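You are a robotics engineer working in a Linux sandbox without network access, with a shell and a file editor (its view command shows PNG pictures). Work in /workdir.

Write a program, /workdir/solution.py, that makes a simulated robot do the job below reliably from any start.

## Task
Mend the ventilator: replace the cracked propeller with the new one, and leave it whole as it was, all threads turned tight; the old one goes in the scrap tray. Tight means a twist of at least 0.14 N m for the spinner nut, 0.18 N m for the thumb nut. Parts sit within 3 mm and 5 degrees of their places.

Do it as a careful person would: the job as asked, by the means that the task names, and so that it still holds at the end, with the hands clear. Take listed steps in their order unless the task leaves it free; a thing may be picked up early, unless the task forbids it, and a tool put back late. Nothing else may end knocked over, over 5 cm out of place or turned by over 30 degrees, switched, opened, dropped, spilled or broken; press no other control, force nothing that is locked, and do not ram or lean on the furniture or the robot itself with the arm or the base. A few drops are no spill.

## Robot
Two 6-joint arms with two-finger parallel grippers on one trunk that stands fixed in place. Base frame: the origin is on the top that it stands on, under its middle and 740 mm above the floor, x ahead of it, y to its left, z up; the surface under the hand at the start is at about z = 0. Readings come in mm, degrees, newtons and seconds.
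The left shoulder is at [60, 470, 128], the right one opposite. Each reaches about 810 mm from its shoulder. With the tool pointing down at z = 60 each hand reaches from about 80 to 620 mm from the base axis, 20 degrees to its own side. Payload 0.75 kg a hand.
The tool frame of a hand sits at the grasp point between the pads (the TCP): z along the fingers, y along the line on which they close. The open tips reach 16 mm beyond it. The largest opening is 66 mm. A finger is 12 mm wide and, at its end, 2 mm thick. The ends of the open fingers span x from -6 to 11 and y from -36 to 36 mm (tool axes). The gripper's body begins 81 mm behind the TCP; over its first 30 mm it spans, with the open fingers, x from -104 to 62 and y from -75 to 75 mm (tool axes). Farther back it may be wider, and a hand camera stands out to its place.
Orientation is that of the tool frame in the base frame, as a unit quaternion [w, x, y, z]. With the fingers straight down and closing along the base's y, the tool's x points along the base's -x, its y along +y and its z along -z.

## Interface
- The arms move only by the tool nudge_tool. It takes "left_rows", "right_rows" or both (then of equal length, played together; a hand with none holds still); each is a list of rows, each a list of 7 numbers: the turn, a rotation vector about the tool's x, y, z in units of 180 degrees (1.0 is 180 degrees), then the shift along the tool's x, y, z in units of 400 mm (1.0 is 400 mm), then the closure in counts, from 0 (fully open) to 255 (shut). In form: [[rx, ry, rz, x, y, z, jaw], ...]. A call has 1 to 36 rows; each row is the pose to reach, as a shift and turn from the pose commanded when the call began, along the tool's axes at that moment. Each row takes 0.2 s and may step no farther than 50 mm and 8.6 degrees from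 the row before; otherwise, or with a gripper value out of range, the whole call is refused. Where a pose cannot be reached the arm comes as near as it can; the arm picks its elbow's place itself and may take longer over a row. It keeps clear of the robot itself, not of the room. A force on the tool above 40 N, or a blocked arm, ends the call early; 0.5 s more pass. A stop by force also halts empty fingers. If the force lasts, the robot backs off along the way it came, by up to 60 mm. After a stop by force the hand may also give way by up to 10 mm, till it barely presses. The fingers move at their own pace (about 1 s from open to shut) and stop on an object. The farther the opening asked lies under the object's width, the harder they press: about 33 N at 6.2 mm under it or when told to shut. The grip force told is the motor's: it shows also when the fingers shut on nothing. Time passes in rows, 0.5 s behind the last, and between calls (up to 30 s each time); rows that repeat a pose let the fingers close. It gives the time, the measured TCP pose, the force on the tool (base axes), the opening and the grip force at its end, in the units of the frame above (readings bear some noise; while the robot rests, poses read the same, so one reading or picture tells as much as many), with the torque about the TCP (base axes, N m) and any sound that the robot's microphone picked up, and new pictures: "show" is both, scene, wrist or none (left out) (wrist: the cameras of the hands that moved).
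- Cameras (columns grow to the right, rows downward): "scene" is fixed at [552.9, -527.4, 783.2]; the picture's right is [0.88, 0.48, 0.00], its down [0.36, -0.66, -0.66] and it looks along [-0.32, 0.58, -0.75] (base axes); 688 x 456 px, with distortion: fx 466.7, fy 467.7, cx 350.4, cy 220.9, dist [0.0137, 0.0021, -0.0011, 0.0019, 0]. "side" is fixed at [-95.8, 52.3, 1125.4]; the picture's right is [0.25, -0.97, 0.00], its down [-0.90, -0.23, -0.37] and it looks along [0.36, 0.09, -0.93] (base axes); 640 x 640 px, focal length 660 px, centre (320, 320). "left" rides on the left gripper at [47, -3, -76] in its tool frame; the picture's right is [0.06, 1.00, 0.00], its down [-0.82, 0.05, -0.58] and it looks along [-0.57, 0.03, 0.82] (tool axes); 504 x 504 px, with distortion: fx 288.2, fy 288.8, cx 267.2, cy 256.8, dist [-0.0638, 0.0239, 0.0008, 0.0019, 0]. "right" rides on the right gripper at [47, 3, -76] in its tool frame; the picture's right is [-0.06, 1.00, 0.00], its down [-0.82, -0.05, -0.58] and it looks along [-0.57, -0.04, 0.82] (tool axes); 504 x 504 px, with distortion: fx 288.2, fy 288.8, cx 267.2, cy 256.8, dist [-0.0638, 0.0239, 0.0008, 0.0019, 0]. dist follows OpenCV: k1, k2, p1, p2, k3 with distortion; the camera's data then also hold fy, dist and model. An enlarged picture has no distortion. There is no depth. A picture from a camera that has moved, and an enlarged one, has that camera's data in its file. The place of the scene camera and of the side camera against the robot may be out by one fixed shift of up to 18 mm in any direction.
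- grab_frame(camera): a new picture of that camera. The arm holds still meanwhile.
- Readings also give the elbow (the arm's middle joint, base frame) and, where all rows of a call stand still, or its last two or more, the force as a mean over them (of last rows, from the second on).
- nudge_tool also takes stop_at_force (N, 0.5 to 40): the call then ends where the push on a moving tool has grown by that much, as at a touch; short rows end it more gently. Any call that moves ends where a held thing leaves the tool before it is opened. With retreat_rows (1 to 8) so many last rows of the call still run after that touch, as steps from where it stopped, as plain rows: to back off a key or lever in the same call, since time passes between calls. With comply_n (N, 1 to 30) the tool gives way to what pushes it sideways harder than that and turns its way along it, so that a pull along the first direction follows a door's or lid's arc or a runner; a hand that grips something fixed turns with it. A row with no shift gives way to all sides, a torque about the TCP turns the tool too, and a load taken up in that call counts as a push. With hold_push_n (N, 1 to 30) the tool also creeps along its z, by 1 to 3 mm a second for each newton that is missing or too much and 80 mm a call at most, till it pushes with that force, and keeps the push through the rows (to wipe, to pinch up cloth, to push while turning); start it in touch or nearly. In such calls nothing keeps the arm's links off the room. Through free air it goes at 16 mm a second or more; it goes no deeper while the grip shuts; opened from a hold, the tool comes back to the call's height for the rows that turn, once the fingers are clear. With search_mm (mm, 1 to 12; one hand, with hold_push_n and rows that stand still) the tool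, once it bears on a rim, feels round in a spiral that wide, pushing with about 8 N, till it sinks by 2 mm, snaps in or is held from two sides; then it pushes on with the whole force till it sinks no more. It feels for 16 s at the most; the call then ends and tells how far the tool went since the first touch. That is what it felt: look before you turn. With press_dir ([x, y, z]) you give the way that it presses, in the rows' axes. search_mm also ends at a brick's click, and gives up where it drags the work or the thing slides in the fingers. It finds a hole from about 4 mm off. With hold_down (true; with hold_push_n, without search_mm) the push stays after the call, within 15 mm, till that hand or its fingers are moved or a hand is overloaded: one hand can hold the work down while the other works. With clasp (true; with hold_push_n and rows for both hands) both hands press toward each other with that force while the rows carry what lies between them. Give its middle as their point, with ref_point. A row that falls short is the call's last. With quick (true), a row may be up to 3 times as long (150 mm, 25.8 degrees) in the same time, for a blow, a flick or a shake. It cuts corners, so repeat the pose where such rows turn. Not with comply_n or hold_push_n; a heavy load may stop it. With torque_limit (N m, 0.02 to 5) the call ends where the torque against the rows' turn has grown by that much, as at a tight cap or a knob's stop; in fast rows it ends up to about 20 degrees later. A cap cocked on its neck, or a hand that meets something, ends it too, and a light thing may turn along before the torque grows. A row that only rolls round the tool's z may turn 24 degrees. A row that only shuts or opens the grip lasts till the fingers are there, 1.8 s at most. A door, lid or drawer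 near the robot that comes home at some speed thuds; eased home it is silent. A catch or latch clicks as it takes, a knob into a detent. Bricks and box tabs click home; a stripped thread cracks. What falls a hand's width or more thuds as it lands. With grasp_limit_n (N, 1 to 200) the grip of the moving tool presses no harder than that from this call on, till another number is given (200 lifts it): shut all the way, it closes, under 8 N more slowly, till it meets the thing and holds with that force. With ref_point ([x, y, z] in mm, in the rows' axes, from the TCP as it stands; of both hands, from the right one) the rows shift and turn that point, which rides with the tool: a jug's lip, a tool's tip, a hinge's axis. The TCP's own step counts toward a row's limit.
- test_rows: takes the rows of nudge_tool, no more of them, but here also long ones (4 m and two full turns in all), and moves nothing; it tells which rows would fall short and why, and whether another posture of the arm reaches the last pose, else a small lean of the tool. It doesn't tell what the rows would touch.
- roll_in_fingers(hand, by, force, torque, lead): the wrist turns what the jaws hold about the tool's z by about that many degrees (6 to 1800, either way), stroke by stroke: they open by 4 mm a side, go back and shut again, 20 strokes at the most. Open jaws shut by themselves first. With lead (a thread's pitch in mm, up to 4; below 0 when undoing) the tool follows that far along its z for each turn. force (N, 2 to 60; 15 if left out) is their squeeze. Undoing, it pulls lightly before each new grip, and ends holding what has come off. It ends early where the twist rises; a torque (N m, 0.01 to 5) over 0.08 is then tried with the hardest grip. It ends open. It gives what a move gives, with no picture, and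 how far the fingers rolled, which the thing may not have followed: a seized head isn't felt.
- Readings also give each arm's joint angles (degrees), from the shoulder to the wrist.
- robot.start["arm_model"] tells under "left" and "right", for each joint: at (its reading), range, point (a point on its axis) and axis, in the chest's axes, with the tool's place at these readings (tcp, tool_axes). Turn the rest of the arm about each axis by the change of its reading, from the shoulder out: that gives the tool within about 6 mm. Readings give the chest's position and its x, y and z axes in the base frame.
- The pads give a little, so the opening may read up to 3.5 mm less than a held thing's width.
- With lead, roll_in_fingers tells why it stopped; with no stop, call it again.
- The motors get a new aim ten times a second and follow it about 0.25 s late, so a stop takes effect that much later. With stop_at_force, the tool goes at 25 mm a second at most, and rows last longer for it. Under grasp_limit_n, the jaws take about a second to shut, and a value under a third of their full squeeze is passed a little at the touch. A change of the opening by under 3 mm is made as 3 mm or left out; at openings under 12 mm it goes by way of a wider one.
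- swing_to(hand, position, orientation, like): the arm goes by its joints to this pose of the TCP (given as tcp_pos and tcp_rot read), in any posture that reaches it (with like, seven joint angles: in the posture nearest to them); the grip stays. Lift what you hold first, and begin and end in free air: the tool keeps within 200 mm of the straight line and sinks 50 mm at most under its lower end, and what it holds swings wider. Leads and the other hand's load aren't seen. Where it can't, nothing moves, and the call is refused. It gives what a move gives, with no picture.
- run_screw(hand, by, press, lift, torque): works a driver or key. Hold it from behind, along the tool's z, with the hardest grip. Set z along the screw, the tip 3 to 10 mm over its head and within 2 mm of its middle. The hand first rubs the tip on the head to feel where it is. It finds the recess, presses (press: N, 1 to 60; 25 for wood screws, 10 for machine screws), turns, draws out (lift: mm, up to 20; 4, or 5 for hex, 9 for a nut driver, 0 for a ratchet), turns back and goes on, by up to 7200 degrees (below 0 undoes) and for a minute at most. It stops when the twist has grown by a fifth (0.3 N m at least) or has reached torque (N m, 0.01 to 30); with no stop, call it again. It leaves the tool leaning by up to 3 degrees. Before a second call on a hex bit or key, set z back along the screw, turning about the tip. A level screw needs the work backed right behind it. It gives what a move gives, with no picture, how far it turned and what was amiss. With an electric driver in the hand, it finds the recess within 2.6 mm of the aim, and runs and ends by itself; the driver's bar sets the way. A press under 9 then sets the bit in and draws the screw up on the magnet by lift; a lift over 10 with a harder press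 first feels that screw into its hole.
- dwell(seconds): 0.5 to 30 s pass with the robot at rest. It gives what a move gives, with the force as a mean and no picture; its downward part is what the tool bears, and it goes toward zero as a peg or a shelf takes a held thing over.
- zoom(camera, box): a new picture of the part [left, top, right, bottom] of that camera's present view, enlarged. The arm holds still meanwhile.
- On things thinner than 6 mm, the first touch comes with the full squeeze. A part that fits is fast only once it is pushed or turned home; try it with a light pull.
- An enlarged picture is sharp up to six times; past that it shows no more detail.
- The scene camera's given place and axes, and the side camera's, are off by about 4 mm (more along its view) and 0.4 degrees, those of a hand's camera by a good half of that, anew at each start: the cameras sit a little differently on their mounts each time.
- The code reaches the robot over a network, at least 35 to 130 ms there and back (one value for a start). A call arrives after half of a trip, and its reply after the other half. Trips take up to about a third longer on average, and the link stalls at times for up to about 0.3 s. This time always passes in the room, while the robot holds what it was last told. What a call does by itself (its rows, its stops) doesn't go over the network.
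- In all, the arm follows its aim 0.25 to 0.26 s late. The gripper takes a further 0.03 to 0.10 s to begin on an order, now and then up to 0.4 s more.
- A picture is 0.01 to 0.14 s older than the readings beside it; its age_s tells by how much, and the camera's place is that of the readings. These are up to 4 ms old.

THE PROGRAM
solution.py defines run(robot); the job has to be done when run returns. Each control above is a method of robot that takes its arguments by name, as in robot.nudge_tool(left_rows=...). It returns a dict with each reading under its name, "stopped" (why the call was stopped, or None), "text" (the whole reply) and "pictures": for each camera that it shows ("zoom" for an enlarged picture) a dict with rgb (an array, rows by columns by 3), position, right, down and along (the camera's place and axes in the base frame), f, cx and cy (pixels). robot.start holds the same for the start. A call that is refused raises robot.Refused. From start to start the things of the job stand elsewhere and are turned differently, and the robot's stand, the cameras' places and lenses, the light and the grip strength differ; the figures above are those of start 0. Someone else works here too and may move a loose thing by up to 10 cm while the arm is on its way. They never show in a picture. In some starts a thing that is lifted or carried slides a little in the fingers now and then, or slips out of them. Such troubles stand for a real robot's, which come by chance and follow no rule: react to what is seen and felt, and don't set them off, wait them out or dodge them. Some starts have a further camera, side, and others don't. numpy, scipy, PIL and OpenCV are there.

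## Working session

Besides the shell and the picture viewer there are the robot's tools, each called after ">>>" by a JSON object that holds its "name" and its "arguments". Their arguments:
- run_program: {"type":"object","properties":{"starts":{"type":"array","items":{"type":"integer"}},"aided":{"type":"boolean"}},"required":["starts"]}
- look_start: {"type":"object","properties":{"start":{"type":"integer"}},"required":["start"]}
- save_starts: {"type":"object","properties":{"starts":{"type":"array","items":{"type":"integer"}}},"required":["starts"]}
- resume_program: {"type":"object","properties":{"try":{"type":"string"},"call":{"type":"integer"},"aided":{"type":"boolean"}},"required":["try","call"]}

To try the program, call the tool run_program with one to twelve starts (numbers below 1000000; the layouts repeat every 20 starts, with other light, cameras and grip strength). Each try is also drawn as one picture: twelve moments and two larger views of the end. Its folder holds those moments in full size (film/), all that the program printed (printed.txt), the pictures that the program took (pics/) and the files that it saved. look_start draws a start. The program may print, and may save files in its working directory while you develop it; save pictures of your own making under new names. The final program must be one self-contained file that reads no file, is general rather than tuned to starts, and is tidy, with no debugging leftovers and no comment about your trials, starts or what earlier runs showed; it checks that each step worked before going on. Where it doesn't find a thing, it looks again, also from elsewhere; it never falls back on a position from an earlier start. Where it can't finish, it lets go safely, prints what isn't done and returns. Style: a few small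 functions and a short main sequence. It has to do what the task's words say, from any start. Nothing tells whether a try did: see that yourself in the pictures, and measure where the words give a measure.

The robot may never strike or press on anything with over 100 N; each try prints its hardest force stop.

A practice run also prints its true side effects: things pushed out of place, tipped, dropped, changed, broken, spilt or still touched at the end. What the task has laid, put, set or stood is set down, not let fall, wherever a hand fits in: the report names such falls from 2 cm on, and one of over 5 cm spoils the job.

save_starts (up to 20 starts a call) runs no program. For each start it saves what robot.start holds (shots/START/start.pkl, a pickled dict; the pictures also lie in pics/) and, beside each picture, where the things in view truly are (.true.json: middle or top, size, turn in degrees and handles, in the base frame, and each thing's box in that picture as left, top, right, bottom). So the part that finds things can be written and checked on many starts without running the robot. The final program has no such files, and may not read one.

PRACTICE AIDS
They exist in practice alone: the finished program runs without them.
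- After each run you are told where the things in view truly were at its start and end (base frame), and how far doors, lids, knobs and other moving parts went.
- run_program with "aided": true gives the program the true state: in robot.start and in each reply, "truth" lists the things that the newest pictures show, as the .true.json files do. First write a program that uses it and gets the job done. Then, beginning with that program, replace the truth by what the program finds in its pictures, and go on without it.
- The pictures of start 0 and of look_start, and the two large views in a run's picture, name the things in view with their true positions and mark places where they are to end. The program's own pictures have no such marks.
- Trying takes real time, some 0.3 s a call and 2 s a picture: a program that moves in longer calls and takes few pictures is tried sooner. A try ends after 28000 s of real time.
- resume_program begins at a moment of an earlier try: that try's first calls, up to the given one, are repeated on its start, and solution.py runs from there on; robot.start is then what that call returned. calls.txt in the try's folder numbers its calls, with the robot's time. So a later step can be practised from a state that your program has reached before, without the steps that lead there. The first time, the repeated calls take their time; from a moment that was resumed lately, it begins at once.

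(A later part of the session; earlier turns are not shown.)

```bash
cd /workdir; cat dev/job.py
```

```text
# ---------------------------------------------------------------- handling the parts

PANEL_SEAT = (0, 0, 85)
FLANGE = 90
CARRY = 128
STROKE = 165
THREAD_TURNS = 6
ROLL_FRICTION = 0.05
GRIPPER = np.array([(x, y, z) for x0, x1, half, z in ((-2, 9, 36, 16), (-12, 15, 49, -14), (-22, 27, 70, -45), (-26, 27, 75, -63),
                                                      (-104, 62, 75, -81))
                    for x in np.linspace(x0, x1, 7) for y in np.linspace(-half, half, 7)])
# Boxes that the gripper keeps out of: the housing, the grille, its handle, and the leaflet's side of the table.
OBSTACLES = np.array([[(-131, -106, -9), (106, 106, 94)], [(-80, -80, 0), (80, 80, 110)], [(-33, -12, 0), (33, 12, 131)],
                      [(70, 106, -9), (900, 900, 60)], [(100, 106, 0), (900, 900, 300)]])


class Part:
    """A part that `hand` takes `width` wide at its point `grip`, with the tool's point `pad`.

    `seat` is where its foot belongs on the ventilator, `entry` the height of the stud or shaft that it goes over, and
    `parking` where it may wait meanwhile. `fitted` tells whether it is on its stud or shaft.
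    """
    pad, lean = np.zeros(3), 0

    def __init__(self, name, hand, shape, width, grip, seat, entry, parking=()):
        self.name, self.hand, self.shape, self.width, self.grip = name, hand, shape, width, grip
        self.seat, self.entry = hand.fan @ Pose(seat), entry
        self.parking = [hand.fan((x, y, 0)) for x, y in parking]
        self.pose, self.fitted = self.seat, True

    def attitude(self, pose):
        """How the tool is turned to handle the part at `pose`."""
        return self.hand.fan.R @ DOWN

    def lean_to_reach(self, most):
        """Leans the tool as far as it takes to hold the part high over its seat."""
        while self.lean < most and not self.hand.reaches(Pose(raised(self.seat(self.grip), CLEAR + 5), self.attitude(self.seat))):
            self.lean += 1

    def grasp(self, back=0, R=None):
        R = self.attitude(self.pose) if R is None else R
        return Pose(self.pose(self.grip) - R @ self.pad - back * R[:, 2], R)

    def take(self, R=None):
        self.hand.open(self.width + 15)
        self.hand.settle(self.grasp(R=R), self.pad)
        self.hand.close(self)

    def sightings(self, spot):
        """Where the loose part seems to be: level on the table near `spot`, on the ventilator, or askew."""
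        view, top = self.hand.look(), self.hand.fan @ Pose(PANEL_SEAT)
        for around, tilts in ((spot, (0,)), (top, (0, 15)), (spot, (15, 30, 45))):
            yield view.find(self.shape, around, 160, tilts)

    def sight(self, spot):
        """The loose part's pose, or None. Away from its last place it has to show the same from a second side."""
        hand, lookout = self.hand, self.hand.pose
        for seen in filter(None, self.sightings(spot)):
            if apart(seen.p, self.pose.p) < 15:
                return seen
            hand.move(hand.drawn_in(lookout.moved((-35, -35, 0)), REACH))
            again = hand.look().find(self.shape, seen, 25)
            if again and np.linalg.norm(self.shape.base(again) - self.shape.base(seen)) < 7:
                return again
        return None

    def seek(self):
        return self.hand.seek(self.name, self.sight, self.pose.levelled(0))

    def approach(self):
        """Brings the open fingers just over the loose part till it is seen to stay put, and gives how they are turned."""
        hand = self.hand
        hand.open()
        self.pose = self.seek()
        for back in (70, 30, 30, 30, 30, 30):
            goal, before = self.grasp(back), self.pose
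            hand.travel(goal)
            self.pose = hand.look().find(self.shape, before, 25) or self.seek()
            shift = max(np.linalg.norm(self.pose(z * UP) - before(z * UP)) for z in (0, 25))
            if back == 30 and shift < 6 and goal.near(hand.pose, 20, 12):
                return goal.R
        raise Trouble(f'the {self.name} does not stay where it is seen')

    def fetch(self):
        if self.hand.load is not self:
            R = self.approach()
            self.parking = self.parking or [self.pose.p]
            self.take(R)
            self.hand.move(self.hand.pose.moved(30 * UP), 10)
        self.check_hold()

    def check_hold(self):
        """Measures how the part sits in the fingers, in which it may have slid down."""
        hand = self.hand
        view, known, slack = hand.look(), hand.pose @ hand.held, UPRIGHT if self.shape.rounded else FREE
        seen = best_of(view.fit(self.shape, known.moved(-slide * UP), slack) for slide in (0, 4, 8, 12))
        if seen:
            hand.held = hand.pose.inverse() @ seen

    def carry(self, foot, R):
        hand = self.hand
        if (hand.pose @ hand.held).tilt > 8:
            hand.move(hand.holding(raised(hand.foot, CARRY + 20), hand.pose.R))
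        hand.travel(hand.holding(foot, R), hand.holding(CARRY * UP, R).p[2])
        self.check_hold()

    def lower(self, foot, R):
        """Presses the held part down toward `foot` and gives how far above that it stays."""
        self.hand.move(self.hand.holding(foot - 4 * UP, R), 5, press=True)
        return self.hand.foot[2] - foot[2]

    def let_go(self):
        hand = self.hand
        self.pose = (hand.pose @ hand.held).levelled(hand.foot[2])
        hand.relax()
        hand.open(self.width + 15)
        hand.move(hand.pose.moved(35 * UP), 12)

    def set_down(self, spots):
        for spot in spots:
            R = self.attitude(Pose(spot, self.seat.R))
            self.carry(spot + 35 * UP, R)
            if self.lower(spot, R) < 6:
                self.let_go()
                self.pose = self.pose.levelled(spot[2])
                return
        raise Trouble(f'there is no room to set the {self.name} down')

    def aligned(self):
        """How the tool is turned to put the held part on its seat."""
        return self.attitude(self.seat)

    def slide_on(self, aim):
        """Lowers the part from just over its stud or shaft and tells whether it went on."""
        R = self.aligned()
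        self.hand.dip(self.hand.foot[2] - self.entry + 8.5)
        entered = self.lower(raised(aim, self.entry - 6.5), R) < 2.5
        return entered and any(self.lower(self.seat.p - deeper * UP, R) < 3 + deeper for deeper in (0, 4))

    def insert(self):
        """Sets the held part on its stud or shaft; where it catches, tries again a little to each side."""
        hand = self.hand
        self.carry(raised(self.seat.p, self.entry + 20), self.aligned())
        for radius, angle in [(0, 0), (0, 0)] + [(r, a + 25 * r) for r in (1.2, 2.4) for a in range(0, 360, 60)]:
            aim = self.seat.p + turn(angle * UP) @ (radius, 0, 0)
            hand.settle(hand.holding(raised(aim, self.entry + 4), self.aligned()), hand.held.p, 0.4)
            if self.slide_on(aim):
                self.fitted = True
                return
            hand.move(hand.holding(raised(self.seat.p, self.entry + 10), self.aligned()), 8)
            self.check_hold()
        raise Trouble(f'the {self.name} does not go on')

    def on_seat(self, view):
        return view.find(self.shape, self.seat, 8)

    def sits(self, seen):
        return apart(seen.p, self.seat.p) < 3 and seen.p[2] - self.seat.p[2] < 2.5 and seen.tilt < 3

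    def inspect(self):
        """Looks for the part at its seat and gives the pose that it is seen in there, or None."""
        self.hand.open()
        for back in (35, 60):
            goal = Pose(self.seat(self.grip), self.attitude(self.seat)) @ Pose(-self.pad - (0, 0, back))
            self.hand.travel(goal)
            seen = self.on_seat(self.hand.look())
            if seen:
                return seen
        return None

    def take_off(self):
        self.pose = self.inspect() or self.pose
        self.take()
        self.fitted = False
        self.hand.move(self.hand.pose.moved((self.entry + 14 - self.pose.p[2]) * UP), 6)

    def fasten(self):
        if self.hand.load:
            self.let_go()

    def remove(self):
        if self.fitted:
            self.take_off()
        self.fetch()
        self.set_down(self.parking)

    def install(self):
        if not self.fitted:
            self.fetch()
            self.insert()
        self.fasten()
        seen = self.inspect()
        if not seen:
            raise Trouble(f'the {self.name} is not to be seen in its place')
        if not self.sits(seen):
            self.take_off()
            raise Trouble(f'the {self.name} did not sit right')

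    def recover(self):
        """After a mishap: frees the hand from a fitted part, and looks whether the part is on the ventilator."""
        hand = self.hand
        hand.relax()
        if self.fitted or not hand.load:
            hand.open(min(self.width + 20, 66))
            hand.move(hand.pose.moved(max(min(CLEAR - hand.pose.p[2], 50), 0) * UP), 12)
            seen = self.inspect()
            self.pose, self.fitted = seen or self.pose, bool(seen)


class Panel(Part):
    def attitude(self, pose):
        return pose.R @ leaning(0, self.lean)

    def aligned(self):
        return self.seat.R @ self.hand.held.R.T


class Propeller(Part):
    pad = np.array([3.5, 0, 10])

    def attitude(self, pose):
        return turn(np.degrees(np.cross(UP, pose.R[:, 2]))) @ self.hand.facing(pose.p, self.lean)


class Nut(Part):
    """A part on a thread of that `pitch`, which it is `turns` short of having run down; it is tight at the twist `due`."""
    pad, panel = np.array([0, 0, 10]), None

    def __init__(self, *part, pitch, due):
        super().__init__(*part)
        self.pitch, self.due, self.turns = pitch, due, 0
        self.bench, self.way = self.hand.fan((-10, 205, 0)), bearing(self.hand.fan.R[:, 0]) + 12

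    def attitude(self, pose):
        """On the table, the way with most room round the fingers; aslant for a fallen nut that lies ready on the bench."""
        hand, top = self.hand, pose.R[:, 2]
        if pose.p[2] > 50 and top[2] > 0.9:
            return super().attitude(pose)
        middle, outward = pose(self.grip), hand.facing(pose.p)
        way = bearing(-top) if top[2] > -0.9 else self.way
        if top[2] < 0.9 and apart(middle, self.bench) < 45 and abs(way - self.way) < 22:
            return leaning(way, 30) @ turn(180 * UP)
        square = bearing(top) + np.array([0, 180, 10, 190, 90, 270]) if abs(top[2]) < 0.9 else ()
        others = bearing(hand.fan.R[:, 0]) + np.array([0, -90, 90, 180, -45, 45, -135, 135])
        ways = [leaning(yaw, lean) for yaws in (square, others) for lean in (0, 15, -15) for yaw in yaws
                if leaning(yaw, 0)[:, 0] @ outward[:, 0] > -0.975]
        return min(ways, key=lambda R: self.crowding(Pose(middle - R @ self.pad, R)))

    def crowding(self, tool):
        points = self.hand.fan.inverse()(tool(GRIPPER))[:, None]
        pedestal = np.linalg.norm((tool(GRIPPER) - self.hand.shoulder)[:, :2], axis=1) < 115
        return ((points > OBSTACLES[:, 0]) & (points < OBSTACLES[:, 1])).all(2).sum() + pedestal.sum()

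    def sightings(self, spot):
        """Where the loose nut seems to be: on the table near `spot`, with the panel blanked out, or on the fitted panel."""
        hand, panel = self.hand, self.panel
        view = hand.look()
        on_top = view.find(self.shape, hand.fan @ Pose(FLANGE * UP), 125) if panel.fitted else None
        for pose in (panel.seat, panel.pose):
            points = pose(PANEL.edges[:, :3])
            view.blank(cv2.convexHull(np.float32(view.project(np.vstack([points, points * (1, 1, 0)])))))
        return view.find(self.shape, spot, 160), on_top

    def seek(self):
        seen = super().seek()
        return seen.levelled(self.shape.base(seen)[2])

    def fetch(self):
        """Picks the nut up straight; if it has fallen over or must be taken aslant, stands it on the bench first."""
        for _ in range(8):
            super().fetch()
            if self.hand.held.R[2, 2] < -0.99:
                return
            self.turn_over()
        raise Trouble(f'the {self.name} does not stand up')

    def turn_over(self):
        """Lays the held nut on the bench with its foot along `way`; taken aslant from there, it is turned toward upright."""
        hand = self.hand
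        R, top, height = hand.pose.R, hand.pose.R @ hand.held.R[:, 2], CLEAR
        if hand.pose.tilt > 22:
            R, height = leaning(self.way, min(np.degrees(np.arccos(-top @ R[:, 2])), 46)), 60
        else:
            R = turn((self.way - bearing(-top if abs(top[2]) < 0.9 else -R[:, 0])) * UP) @ R
        goal = Pose(self.bench - self.shape.base(Pose(R=R) @ hand.held), R)
        hand.travel(goal.moved(25 * UP), height)
        hand.move(goal.moved(-3 * UP), 5, press=True)
        self.let_go()

    def on_seat(self, view):
        return best_of(view.fit(self.shape, self.seat.moved(z * UP), THREADED, (5, 3, 2, 2)) for z in (0, 3, 6))

    def sits(self, seen):
        return super().sits(seen) and self.turns < 1

    def slide_on(self, aim):
        hand, self.turns = self.hand, THREAD_TURNS
        start = self.seat.p[2] + THREAD_TURNS * self.pitch
        hand.dip(hand.foot[2] - start + 2.5)
        return hand.foot[2] - start < 6 and self.lower(raised(aim, start), self.aligned()) < 1.8 and apart(hand.foot, self.seat.p) < 4

    def regrip(self, wrist):
        """Lets go of the nut, winds the wrist to `wrist` and takes the nut again."""
        hand = self.hand
        hand.relax()
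        hand.open(self.width + 10)
        hand.wind_to(wrist)
        self.pose = self.seat.moved(np.clip(self.turns, 0, THREAD_TURNS) * self.pitch * UP)
        goal = self.grasp(R=hand.holding(self.pose.p, hand.pose.R).R)
        if abs(goal.p[2] - hand.pose.p[2]) > 2.5 or hand.pose.tilt > 1.5:
            hand.settle(goal, within=1.2)
        hand.trim(goal.p, within=1.2)
        hand.close(self)

    def reach_for(self):
        if self.hand.load is not self:
            self.pose = self.seat.moved(np.clip(self.turns, 0, THREAD_TURNS) * self.pitch * UP)
            self.hand.travel(self.grasp(35))
            self.take()

    def take_off(self):
        """Unscrews the nut stroke by stroke, till it follows a light pull."""
        hand = self.hand
        self.reach_for()
        for _ in range(14):
            self.regrip(STROKE)
            hand.wind_to(-STROKE)
            self.turns += STROKE / 180
            if self.turns > THREAD_TURNS:
                before = hand.pose
                hand.move(before.moved(10 * UP), press=True)
                if hand.pull < 12 or hand.pose.p[2] - before.p[2] > 6:
                    self.fitted = False
                    hand.move(hand.holding(raised(self.seat.p, CARRY), before.R), 8)
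                    return
        raise Trouble(f'the {self.name} does not come off')

    def fasten(self):
        """Runs the nut down stroke by stroke, the last turn slowly, and tightens it."""
        hand, idle = self.hand, [ROLL_FRICTION]
        self.reach_for()
        hand.relax()
        hand.move(hand.pose.moved(-UP), press=True)
        for _ in range(12):
            before = hand.wrist
            stopped = hand.wind_to(STROKE, step=23.5 if self.turns > 1.2 else 9.6, torque_limit=0.1)
            self.turns -= (hand.wrist - before) / 360
            if not stopped:
                idle.append(hand.twist)
            elif self.tighten(np.median(idle)):
                self.turns = max(self.turns, 0)
                self.let_go()
                return
            self.regrip(-STROKE)
        raise Trouble(f'the {self.name} does not tighten')

    def tighten(self, idle):
        """Turns on in small steps till the twist is well over what is due, or the fingers slip at more than that."""
        hand, twists = self.hand, []
        if hand.wrist > STROKE - 40:
            self.regrip(0)
        for _ in range(12):
            hand.roll(3)
            twists.append(hand.twist - idle)
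            if len(twists) > 1 and np.mean(twists[-2:]) > self.due + 0.12:
                return True
        return np.median(twists[-6:]) > self.due + 0.04


# ---------------------------------------------------------------- the job

LEFT_REST = np.array([170, 290, 0])
RIGHT_REST = np.array([190, -290, 0])


class Job:
    def __init__(self, robot):
        self.left, self.right = Hand(robot, 'left'), Hand(robot, 'right')

    def rest(self, hand):
        hand.travel(hand.lookout(LEFT_REST if hand is self.left else RIGHT_REST, 250))

    def leave(self, hand):
        """Lets go of what the hand still holds, where that is safe, and takes the hand out of the way."""
        part = hand.load
        if part and part.fitted:
            part.let_go()
        elif part:
            part.set_down(part.parking)
        self.rest(hand)

    def survey(self):
        """Calibrates both arms on the ventilator and lays out where its parts sit and may be parked."""
        left, right = self.left, self.right
        right.place_camera(RIGHT_REST)
        left.place_camera(np.array([200, 70, 0]))
        left.calibrate(PANEL_SEAT, Pose((250, 60, 0)))
        self.rest(left)
        right.calibrate(PANEL_SEAT, left.fan)
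        self.rest(right)
        aside = 200 - left.fan.p[1]
        self.thumb = Nut('thumb nut', left, THUMB_NUT, 25.7, (0, 0, 11), (-107, 0, FLANGE), 104, [(-95, 180), (-95, 230)], pitch=1, due=0.18)
        self.spinner = Nut('spinner nut', left, SPINNER, 30, (0, 0, 10.5), (0, 0, 70), 84, [(-10, 205), (-10, 255)], pitch=1.25, due=0.14)
        self.panel = Panel('louvre panel', left, PANEL, 13.5, (-7, 0, 38), PANEL_SEAT, 104, [(-265, aside), (-265, aside + 40)])
        self.old = Propeller('cracked propeller', right, OLD_PROPELLER, 37.5, (0, 0, 28.5), (0, 0, 38), 84)
        self.new = Propeller('new propeller', right, NEW_PROPELLER, 37.5, (0, 0, 28.5), (0, 0, 38), 84)
        self.thumb.panel = self.spinner.panel = self.panel
        for part, most in ((self.panel, 18), (self.old, 45), (self.new, 45)):
            part.lean_to_reach(most)
        self.new.pose, self.new.fitted = Pose((170, -170, 0)), False
        self.tray = right.fan.moved((60, -240, 0))

    def find_tray(self):
        hand = self.right
        hand.open()
        self.tray = hand.seek('scrap tray', lambda spot: hand.look().find(TRAY, spot, 160), self.tray, 230).levelled(0)

    def scrap(self):
        """Takes the cracked propeller off, noting where the shaft is, and lays it in the tray."""
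        hand, old = self.right, self.old
        self.rest(self.left)
        if not hand.load:
            self.find_tray()
        old.parking = [self.tray((0, 0, 4))]
        if old.fitted:
            old.take_off()
            self.new.seat = old.pose
        old.fetch()
        old.set_down(old.parking)
        self.find_tray()
        old.pose = old.seek()
        if np.abs(self.tray.inverse()(old.pose.p)).max() > 20:
            raise Trouble('the cracked propeller is not in the tray')

    def renew(self):
        self.new.install()
        self.rest(self.right)

    def steps(self):
        return [('take the thumb nut off', self.thumb, self.thumb.remove),
                ('take the louvre panel off', self.panel, self.panel.remove),
                ('take the spinner nut off', self.spinner, self.spinner.remove),
                ('put the cracked propeller in the scrap tray', self.old, self.scrap),
                ('fit the new propeller', self.new, self.renew),
                ('screw the spinner nut on', self.spinner, self.spinner.install),
                ('put the louvre panel back', self.panel, self.panel.install),
                ('screw the thumb nut on', self.thumb, self.thumb.install)]
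```

```bash
cd /workdir; cat dev/lib.py | sed -n 1,330p
```

```text
"""Mends the ventilator: swaps the cracked propeller for the new one and closes it up again.

Lengths are in mm, angles in degrees. Things are found by fitting their edges to the hand cameras' pictures. Each arm
first calibrates its joints on the louvre panel. The left hand works the nuts and the panel, the right one the propellers.
"""
import cv2
import numpy as np
from scipy import ndimage
from scipy.optimize import least_squares
from scipy.spatial.transform import Rotation

UP = np.array([0.0, 0.0, 1.0])
DOWN = np.diag([-1.0, 1.0, -1.0])


class Trouble(Exception):
    """A step did not work out."""


# ---------------------------------------------------------------- geometry

def turn(rotvec):
    return Rotation.from_rotvec(rotvec, degrees=True).as_matrix()


def turn_of(R):
    return Rotation.from_matrix(R).as_rotvec(degrees=True)


def unit(v):
    return v / np.linalg.norm(v, axis=-1, keepdims=True)


def apart(a, b):
    """Distance between two points as seen from above."""
    return float(np.hypot(a[0] - b[0], a[1] - b[1]))


def bearing(way):
    return np.degrees(np.arctan2(way[1], way[0]))


def raised(point, z):
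    return np.array([point[0], point[1], z], float)


def leaning(yaw, lean):
    """A tool that points down and by `lean` toward the bearing `yaw`, with its camera on the other side."""
    return turn(yaw * UP) @ turn((0, -lean, 0)) @ DOWN


class Pose:
    def __init__(self, p=(0, 0, 0), R=np.eye(3)):
        self.p, self.R = np.array(p, float), R

    def __call__(self, points):
        return np.asarray(points, float) @ self.R.T + self.p

    def __matmul__(self, other):
        return Pose(self(other.p), self.R @ other.R)

    def inverse(self):
        return Pose(-self.p @ self.R, self.R.T)

    def moved(self, shift=(0, 0, 0), rotvec=(0, 0, 0)):
        return Pose(self.p + shift, turn(rotvec) @ self.R)

    def levelled(self, z):
        return Pose(raised(self.p, z), turn(bearing(self.R[:, 0]) * UP))

    def near(self, other, distance, angle):
        return apart(self.p, other.p) < distance and np.linalg.norm(turn_of(self.R @ other.R.T)) < angle

    @property
    def tilt(self):
        return np.degrees(np.arccos(min(abs(self.R[2, 2]), 1)))


# ---------------------------------------------------------------- shapes
# An edge is sampled in rows of nine: the point, the edge's direction and the way to its brighter side.

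def line(a, b, bright, n):
    a, b = np.array(a, float), np.array(b, float)
    t = (np.arange(n)[:, None] + 0.5) / n
    return np.c_[a + t * (b - a), np.tile(unit(b - a), (n, 1)), np.tile(bright, (n, 1))]


def rectangle(x0, x1, y, z, inside, n):
    return np.vstack([line((x0, -y, z), (x0, y, z), (inside, 0, 0), n), line((x1, -y, z), (x1, y, z), (-inside, 0, 0), n),
                      line((x0, -y, z), (x1, -y, z), (0, inside, 0), n), line((x0, y, z), (x1, y, z), (0, -inside, 0), n)])


def circle(radius, z, inside, n):
    a = np.arange(n) * 2 * np.pi / n
    c, s, o = np.cos(a), np.sin(a), np.zeros(n)
    return np.c_[radius * c, radius * s, z + o, -s, c, o, -inside * c, -inside * s, o]


def lathed(profile):
    """All edges that may form the outline of a bright round thing with this profile of radii and heights."""
    sides = np.vstack([line((r0, 0, z0), (r1, 0, z1), UP, int(z1 - z0) // 3) for (r0, z0), (r1, z1) in zip(profile, profile[1:]) if z0 >= 3])
    edges = np.vstack([circle(r, z, 1, 48) for r, z in profile]
                      + [(sides.reshape(-1, 3) @ turn(7.5 * k * UP)).reshape(-1, 9) for k in range(48)])
    edges[:, 6:] = unit(profile[-1][1] / 2 * UP - edges[:, :3])
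    return edges


def propeller_edges():
    rim = np.array([(19.8, 6.4, 3.6), (39.2, 14.6, 3.9), (57.4, 25.1, 3.8), (60.3, 36.8, 5.8), (56.8, 47.2, 7.8),
                    (45.4, 59.0, 11.0), (30.7, 67.5, 14.4), (17.3, 68.8, 16.9), (6.8, 62.5, 18.9), (9.5, 53.2, 18.4),
                    (10.8, 43.6, 18.5), (10.4, 32.0, 18.4), (8.0, 20.1, 18.6)])
    blade = np.vstack([line(a, b, unit(np.cross(UP, b - a)), 3) for a, b in zip(rim, rim[1:])]).reshape(-1, 3)
    blades = [(blade @ turn(72 * k * UP).T).reshape(-1, 9) for k in range(5)]
    return np.vstack(blades + [circle(19, 32, 1, 40), circle(4.45, 32, -1, 16)])


class Shape:
    """Edges of a thing, the mixes of red, green and blue in which it stands out, and boxes that hide some edges.

    The edges in `outline` count only where they form it. The first `rough` edges lead a fit till it is close.
    `tilts` are the angles at which the thing can come to rest.
    """

    def __init__(self, edges, tints=((0.5, 0.3, 0.2),), solids=(), outline=(), rough=None, yaws=(0,), tilts=(0,), least=60):
        self.edges, self.rounded = np.vstack([*outline, edges]), len(outline)
        self.tints, self.solids, self.rough = np.float32(tints), solids, rough or len(self.edges)
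        self.yaws, self.tilts, self.least = yaws, tilts, least

    def resting(self, tilt):
        """The poses of the thing lying at that tilt on a surface."""
        if tilt == 0:
            return [Pose(R=turn(yaw * UP)) for yaw in self.yaws]
        turns = [turn(turn(way * UP) @ (0, tilt, 0)) @ turn(yaw * UP) for way in range(0, 360 if tilt < 180 else 1, 30) for yaw in self.yaws]
        return [Pose(-self.base(Pose(R=R)), R) for R in turns]

    def base(self, pose):
        """The point under the middle of the thing, as low as its lowest edge."""
        points = pose(self.edges[:, :3])
        return raised(points.mean(0), points[:, 2].min())


FINGERS = Shape(np.vstack([edge for s in (-1, 1) for edge in (
    line((7.7, s * 32.9, 15.55), (-0.3, s * 32.9, 15.55), (0, -s, 0), 10),
    line((-2.37, s * 33.19, 12.55), (-11.72, s * 35.7, -14.45), (-1, 0, 0), 12),
    line((9.3, s * 35.63, 12.55), (14.34, s * 48.73, -14.45), (1, 0, 0), 12))]), least=45)
FINGER_OUTLINE = np.array([(-0.3, 0, 15.6), (7.7, 0, 15.6), (14.3, 15.7, -14.5), (17.5, 24, -31.5), (26.5, 36, -44.5),
                           (24, 70, -44.5), (-25, 70, -62), (-13, 4, -62), (-11.7, 2.7, -14.5)])
PANEL = Shape(np.vstack([rectangle(-127, 102, 102, 5, 1, 40), rectangle(-76, 76, 76, 21, 1, 25), rectangle(-72, 72, 72, 21, -1, 25)]
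                        + [line((x + 2 * s, -70, 20.4), (x + 2 * s, 70, 20.4), (-s, 0, 0), 8)
                           for x in range(-54, 55, 18) for s in (-1, 1)]),
              solids=[((-73, -73, 5), (73, 73, 17)), ((-29, -8, 21), (29, 8, 42)), ((-121, -14, 5.5), (-93, 14, 27))],
              rough=160, yaws=range(-30, 31, 5), least=70)
THUMB_NUT = Shape(np.vstack([circle(3.3, z, -1, 32) for z in (0, 20)]), [(0.9, 0, -1)], [((-9, -9, -0.3), (9, 9, 20.3))],
                  lathed([(7.2, 0), (13.35, 7), (13.35, 19.1), (12.7, 20)]), tilts=(0, 46, 90, 180), least=22)
SPINNER = Shape(circle(4.25, 0, -1, 32), [(1.5, -1.2, 0), (-0.6, 0, 1.8)], [((-9, -9, -0.3), (9, 9, 25))],
                lathed([(15.9, 0), (16, 3), (15.9, 17), (14.3, 21), (8.5, 24), (4.8, 25)]), tilts=(0, 90, 180), least=20)
BLADES = dict(edges=propeller_edges(), solids=[((-16, -16, 0), (16, 16, 31.5))], yaws=range(0, 72, 9), least=45)
NEW_PROPELLER = Shape(tints=[(-0.8, 0, 1)], **BLADES)
OLD_PROPELLER = Shape(tints=[(1, 0, -1.4), (-0.7, 2.2, -0.5)], **BLADES)
TRAY = Shape(rectangle(-90, 90, 90, 30, 1, 30), [(1, -1, 0)], yaws=range(-45, 45, 6), least=35)


def hidden(points, eye, solids):
    out, d = np.zeros(len(points), bool), eye - points + 1e-9
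    for low, high in solids:
        t0, t1 = (np.array(low) - points) / d, (np.array(high) - points) / d
        enter, leave = np.minimum(t0, t1).max(1), np.maximum(t0, t1).min(1)
        out |= (leave > np.maximum(enter, 0.005)) & (enter < 1)
    return out


# ---------------------------------------------------------------- pictures
# How freely a fit may shift and turn a shape.
FREE = (30, 30, 30, 30, 30, 30)
UPRIGHT = (30, 30, 30, 0.001, 0.001, 0.001)
STANDING = (30, 30, 0.001, 0.001, 0.001, 0.001)
LYING = (30, 30, 0.001, 0.001, 0.001, 100)
THREADED = (0.1, 0.1, 30, 0.001, 0.001, 0.001)


def sample(image, uv):
    return ndimage.map_coordinates(image, [uv[..., 1], uv[..., 0]], order=1, mode='nearest')


def best_of(fits):
    return max(filter(None, fits), key=lambda pose: pose.hits * pose.share, default=None)


class View:
    def __init__(self, picture):
        self.rgb = np.asarray(picture['rgb'])
        axes = np.array([picture['right'], picture['down'], picture['along']], float).T
        self.pose = Pose(picture['position'], Rotation.from_matrix(axes).as_matrix())
        self.f = np.array([picture['f'], picture.get('fy', picture['f'])], float)
        self.centre = np.array([picture['cx'], picture['cy']], float)
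        self.dist = np.array(picture.get('dist', np.zeros(5)), float)
        self.size = np.array(self.rgb.shape[1::-1])
        self.clear = np.ones(self.rgb.shape[:2], np.uint8)

    def blank(self, outline):
        corners = [np.int32(outline.round())]
        cv2.polylines(cv2.fillPoly(self.clear, corners, 0), corners, True, 0, 6)

    def image(self, shape, blur):
        return cv2.GaussianBlur((self.rgb.astype(np.float32) @ shape.tints.T).min(2), (0, 0), blur)

    def project(self, points):
        q = (points - self.pose.p) @ self.pose.R
        depth = np.maximum(q[..., 2], 1.0)
        x, y = np.clip(q[..., 0] / depth, -2, 2), np.clip(q[..., 1] / depth, -2, 2)
        k1, k2, p1, p2, k3 = self.dist
        r2 = x * x + y * y
        g = 1 + r2 * (k1 + r2 * (k2 + r2 * k3))
        return np.stack([x * g + 2 * p1 * x * y + p2 * (r2 + 2 * x * x),
                         y * g + 2 * p2 * x * y + p1 * (r2 + 2 * y * y)], -1) * self.f + self.centre

    def trace(self, shape, pose):
        """The shape's edges in the picture: pixels, their directions along and across, and which of them can show."""
        points, ways, bright = np.split(shape.edges, 3, 1)
        uv = self.project(pose(points))
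        along = unit(self.project(pose(points + 0.5 * ways)) - uv + 1e-9)
        across = along[:, ::-1] * [-1, 1]
        across *= np.sign(((self.project(pose(points + 0.5 * bright)) - uv) * across).sum(1, keepdims=True))
        shows = ~hidden(points, pose.inverse()(self.pose.p), shape.solids)
        if shape.rounded:
            inside = (uv * across).sum(1) - (across @ uv.T).min(1)
            shows[:shape.rounded] = inside[:shape.rounded] < 0.15
        return uv, along, across, shows

    def match(self, shape, pose, reach, image):
        """Looks across each edge for the nearest strong step in brightness."""
        uv, along, across, shows = self.trace(shape, pose)
        shows &= ((uv > 4) & (uv < self.size - 5)).all(1) & (sample(self.clear, uv) > 0)
        shows[shape.rough:] &= reach < 5
        s = np.arange(-reach - 1, reach + 1.1, 0.5)
        spots = uv[:, None] + across[:, None] * s[:, None]
        profile = np.mean([sample(image, spots + k * along[:, None]) for k in range(-2, 3)], 0)
        rise = profile[:, 2:] - profile[:, :-2]
        a, b, c, s = rise[:, :-2], rise[:, 1:-1], rise[:, 2:], s[2:-2]
        score = (b >= a) * (b > c) * (b > 3) * np.minimum(b, 25) * np.exp(-(s / reach) ** 2)
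        best = np.arange(len(uv)), score.argmax(1)
        offset = s[best[1]] + 0.25 * (a - c)[best] / np.minimum((a - 2 * b + c)[best], -1e-6)
        return shows, shows & (score[best] > 0), uv + across * offset[:, None], across

    def fit(self, shape, start, slack=FREE, reaches=(10, 6, 4, 3, 2, 2)):
        """The pose near `start` at which the shape's edges lie on the picture's, or None."""
        image, pose, x = self.image(shape, 0.7), start, np.zeros(6)
        for reach in reaches:
            shows, found, uv, across = self.match(shape, pose, reach, image)

            def misfit(x):
                off = self.project(start.moved(x[:3], x[3:])(shape.edges[found, :3])) - uv[found]
                return (off * across[found]).sum(1)

            def cost(x):
                r = misfit(x) * 5 / reach
                return np.r_[np.sign(r) * np.sqrt(np.log1p(r * r)) * reach / 5, x / slack]
            x = least_squares(cost, x, method='lm', max_nfev=100).x
            pose = start.moved(x[:3], x[3:])
        pose.hits = int((np.abs(misfit(x)) < (1.5 if shape.rounded else 0.8)).sum())
        pose.share = pose.hits / max(shows.sum(), 1)
        pose.match = np.exp(-misfit(x) ** 2).sum() / max(shows.sum(), 1)
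        return pose if pose.hits >= shape.least and pose.share > 0.5 else None

    def search(self, shape, around, span, tilt):
        """The likeliest poses of the shape, resting at that tilt up to `span` from `around`."""
        blur = 1.5 if shape.rounded else 3
        soft = self.image(shape, blur)
        slope = np.dstack([cv2.Sobel(soft, cv2.CV_32F, 1, 0), cv2.Sobel(soft, cv2.CV_32F, 0, 1)]) / 8
        slope *= (self.clear / (np.linalg.norm(slope, axis=2) + 3))[..., None]
        slope[[0, -1]] = slope[:, [0, -1]] = 0
        steps = np.arange(-span, span + 1, 1.6 * blur * np.linalg.norm(around.p - self.pose.p) / self.f[0])
        shifts = np.stack(np.meshgrid(steps, steps, [0]), -1).reshape(-1, 3)
        found = []
        for rest in shape.resting(tilt):
            pose = around @ rest
            _, _, across, shows = self.trace(shape, pose)
            score, some = np.zeros(len(shifts)), np.flatnonzero(shows)[::1 + shows.sum() // (45 if tilt else 90)]
            for k in some:
                u, v = np.clip(self.project(pose(shape.edges[k, :3]) + shifts).round().astype(int), 0, self.size - 1).T
                score += np.maximum(slope[v, u] @ across[k], 0) ** 2 / len(some)
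            for _ in range(2):
                best = score.argmax()
                found.append((score[best], pose.moved(shifts[best])))
                score[np.linalg.norm(shifts - shifts[best], axis=1) < 15] = 0
        return [pose for _, pose in sorted(found, key=lambda item: -item[0])[:4]]

    def stands_out(self, shape, pose):
        """Whether a rounded shape differs from its background nearly all round."""
        uv, _, across, shows = (rows[:shape.rounded] for rows in self.trace(shape, pose))
        image = self.image(shape, 0.7)
        steps = (sample(image, uv + 3 * across) - sample(image, uv - 3 * across))[shows & (sample(self.clear, uv) > 0)]
        return (steps > 10).sum() > 0.75 * len(steps)

    def find(self, shape, around, span, tilts=(0,)):
        """The shape's pose up to `span` from `around` and tipped by about one of `tilts`, or None. A rounded one may lie any way up."""
        if shape.rounded:
            top = around.levelled(shape.base(around)[2])
            fits = [self.fit(shape, pose, LYING if tilt % 180 else STANDING, (5, 3, 2, 2))
                    for tilt in shape.tilts for pose in self.search(shape, top, span, tilt)]
            return max((pose for pose in fits if pose and self.stands_out(shape, pose)), default=None,
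                       key=lambda pose: pose.match + pose.hits / 300 + 0.05 * (pose.R[2, 2] > 0.99))
        fits = [(self.fit(shape, start, FREE, (14, 10, 6, 4, 3, 2, 2)), start) for tilt in tilts for start in self.search(shape, around, span, tilt)]
        return best_of(pose for pose, start in fits if pose and (start.inverse() @ pose).tilt < 15 and abs(pose.p[2] - start.p[2]) < 30)


# ---------------------------------------------------------------- arms

JOINTS = [0, 1, 3, 4, 5, 6]
STICTION = np.array([0.15, 1.0, 0.48, 0.2, 0.28, 0.2])
REACH = 580
STRETCH = 595
WRIST = 200
FINGERTIP = np.array([0, 0, 16])
CLEAR = 160


class Hand:
    """One arm. Its true joint angles are the readings `q` plus `error`; they trail the commanded `aim` by `sag` and friction.

    Each arm has a frame of its own, within a few centimetres of the base frame; `fan` is the ventilator's pose in it.
    """

    def __init__(self, robot, name):
        self.robot, self.name, self.jaw, self.fan = robot, name, 0, None
        self.load, self.load_width, self.held, self.adrift = None, 0, None, False
        model, chest = robot.start['arm_model'][name], np.array(robot.start['chest position'])
        self.zero, self.range = np.array(model['at'])[JOINTS], np.array(model['range'])[JOINTS]
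        self.pivots = np.array(model['point'])[JOINTS] + chest
        self.axes = unit(np.array(model['axis'])[JOINTS])
```

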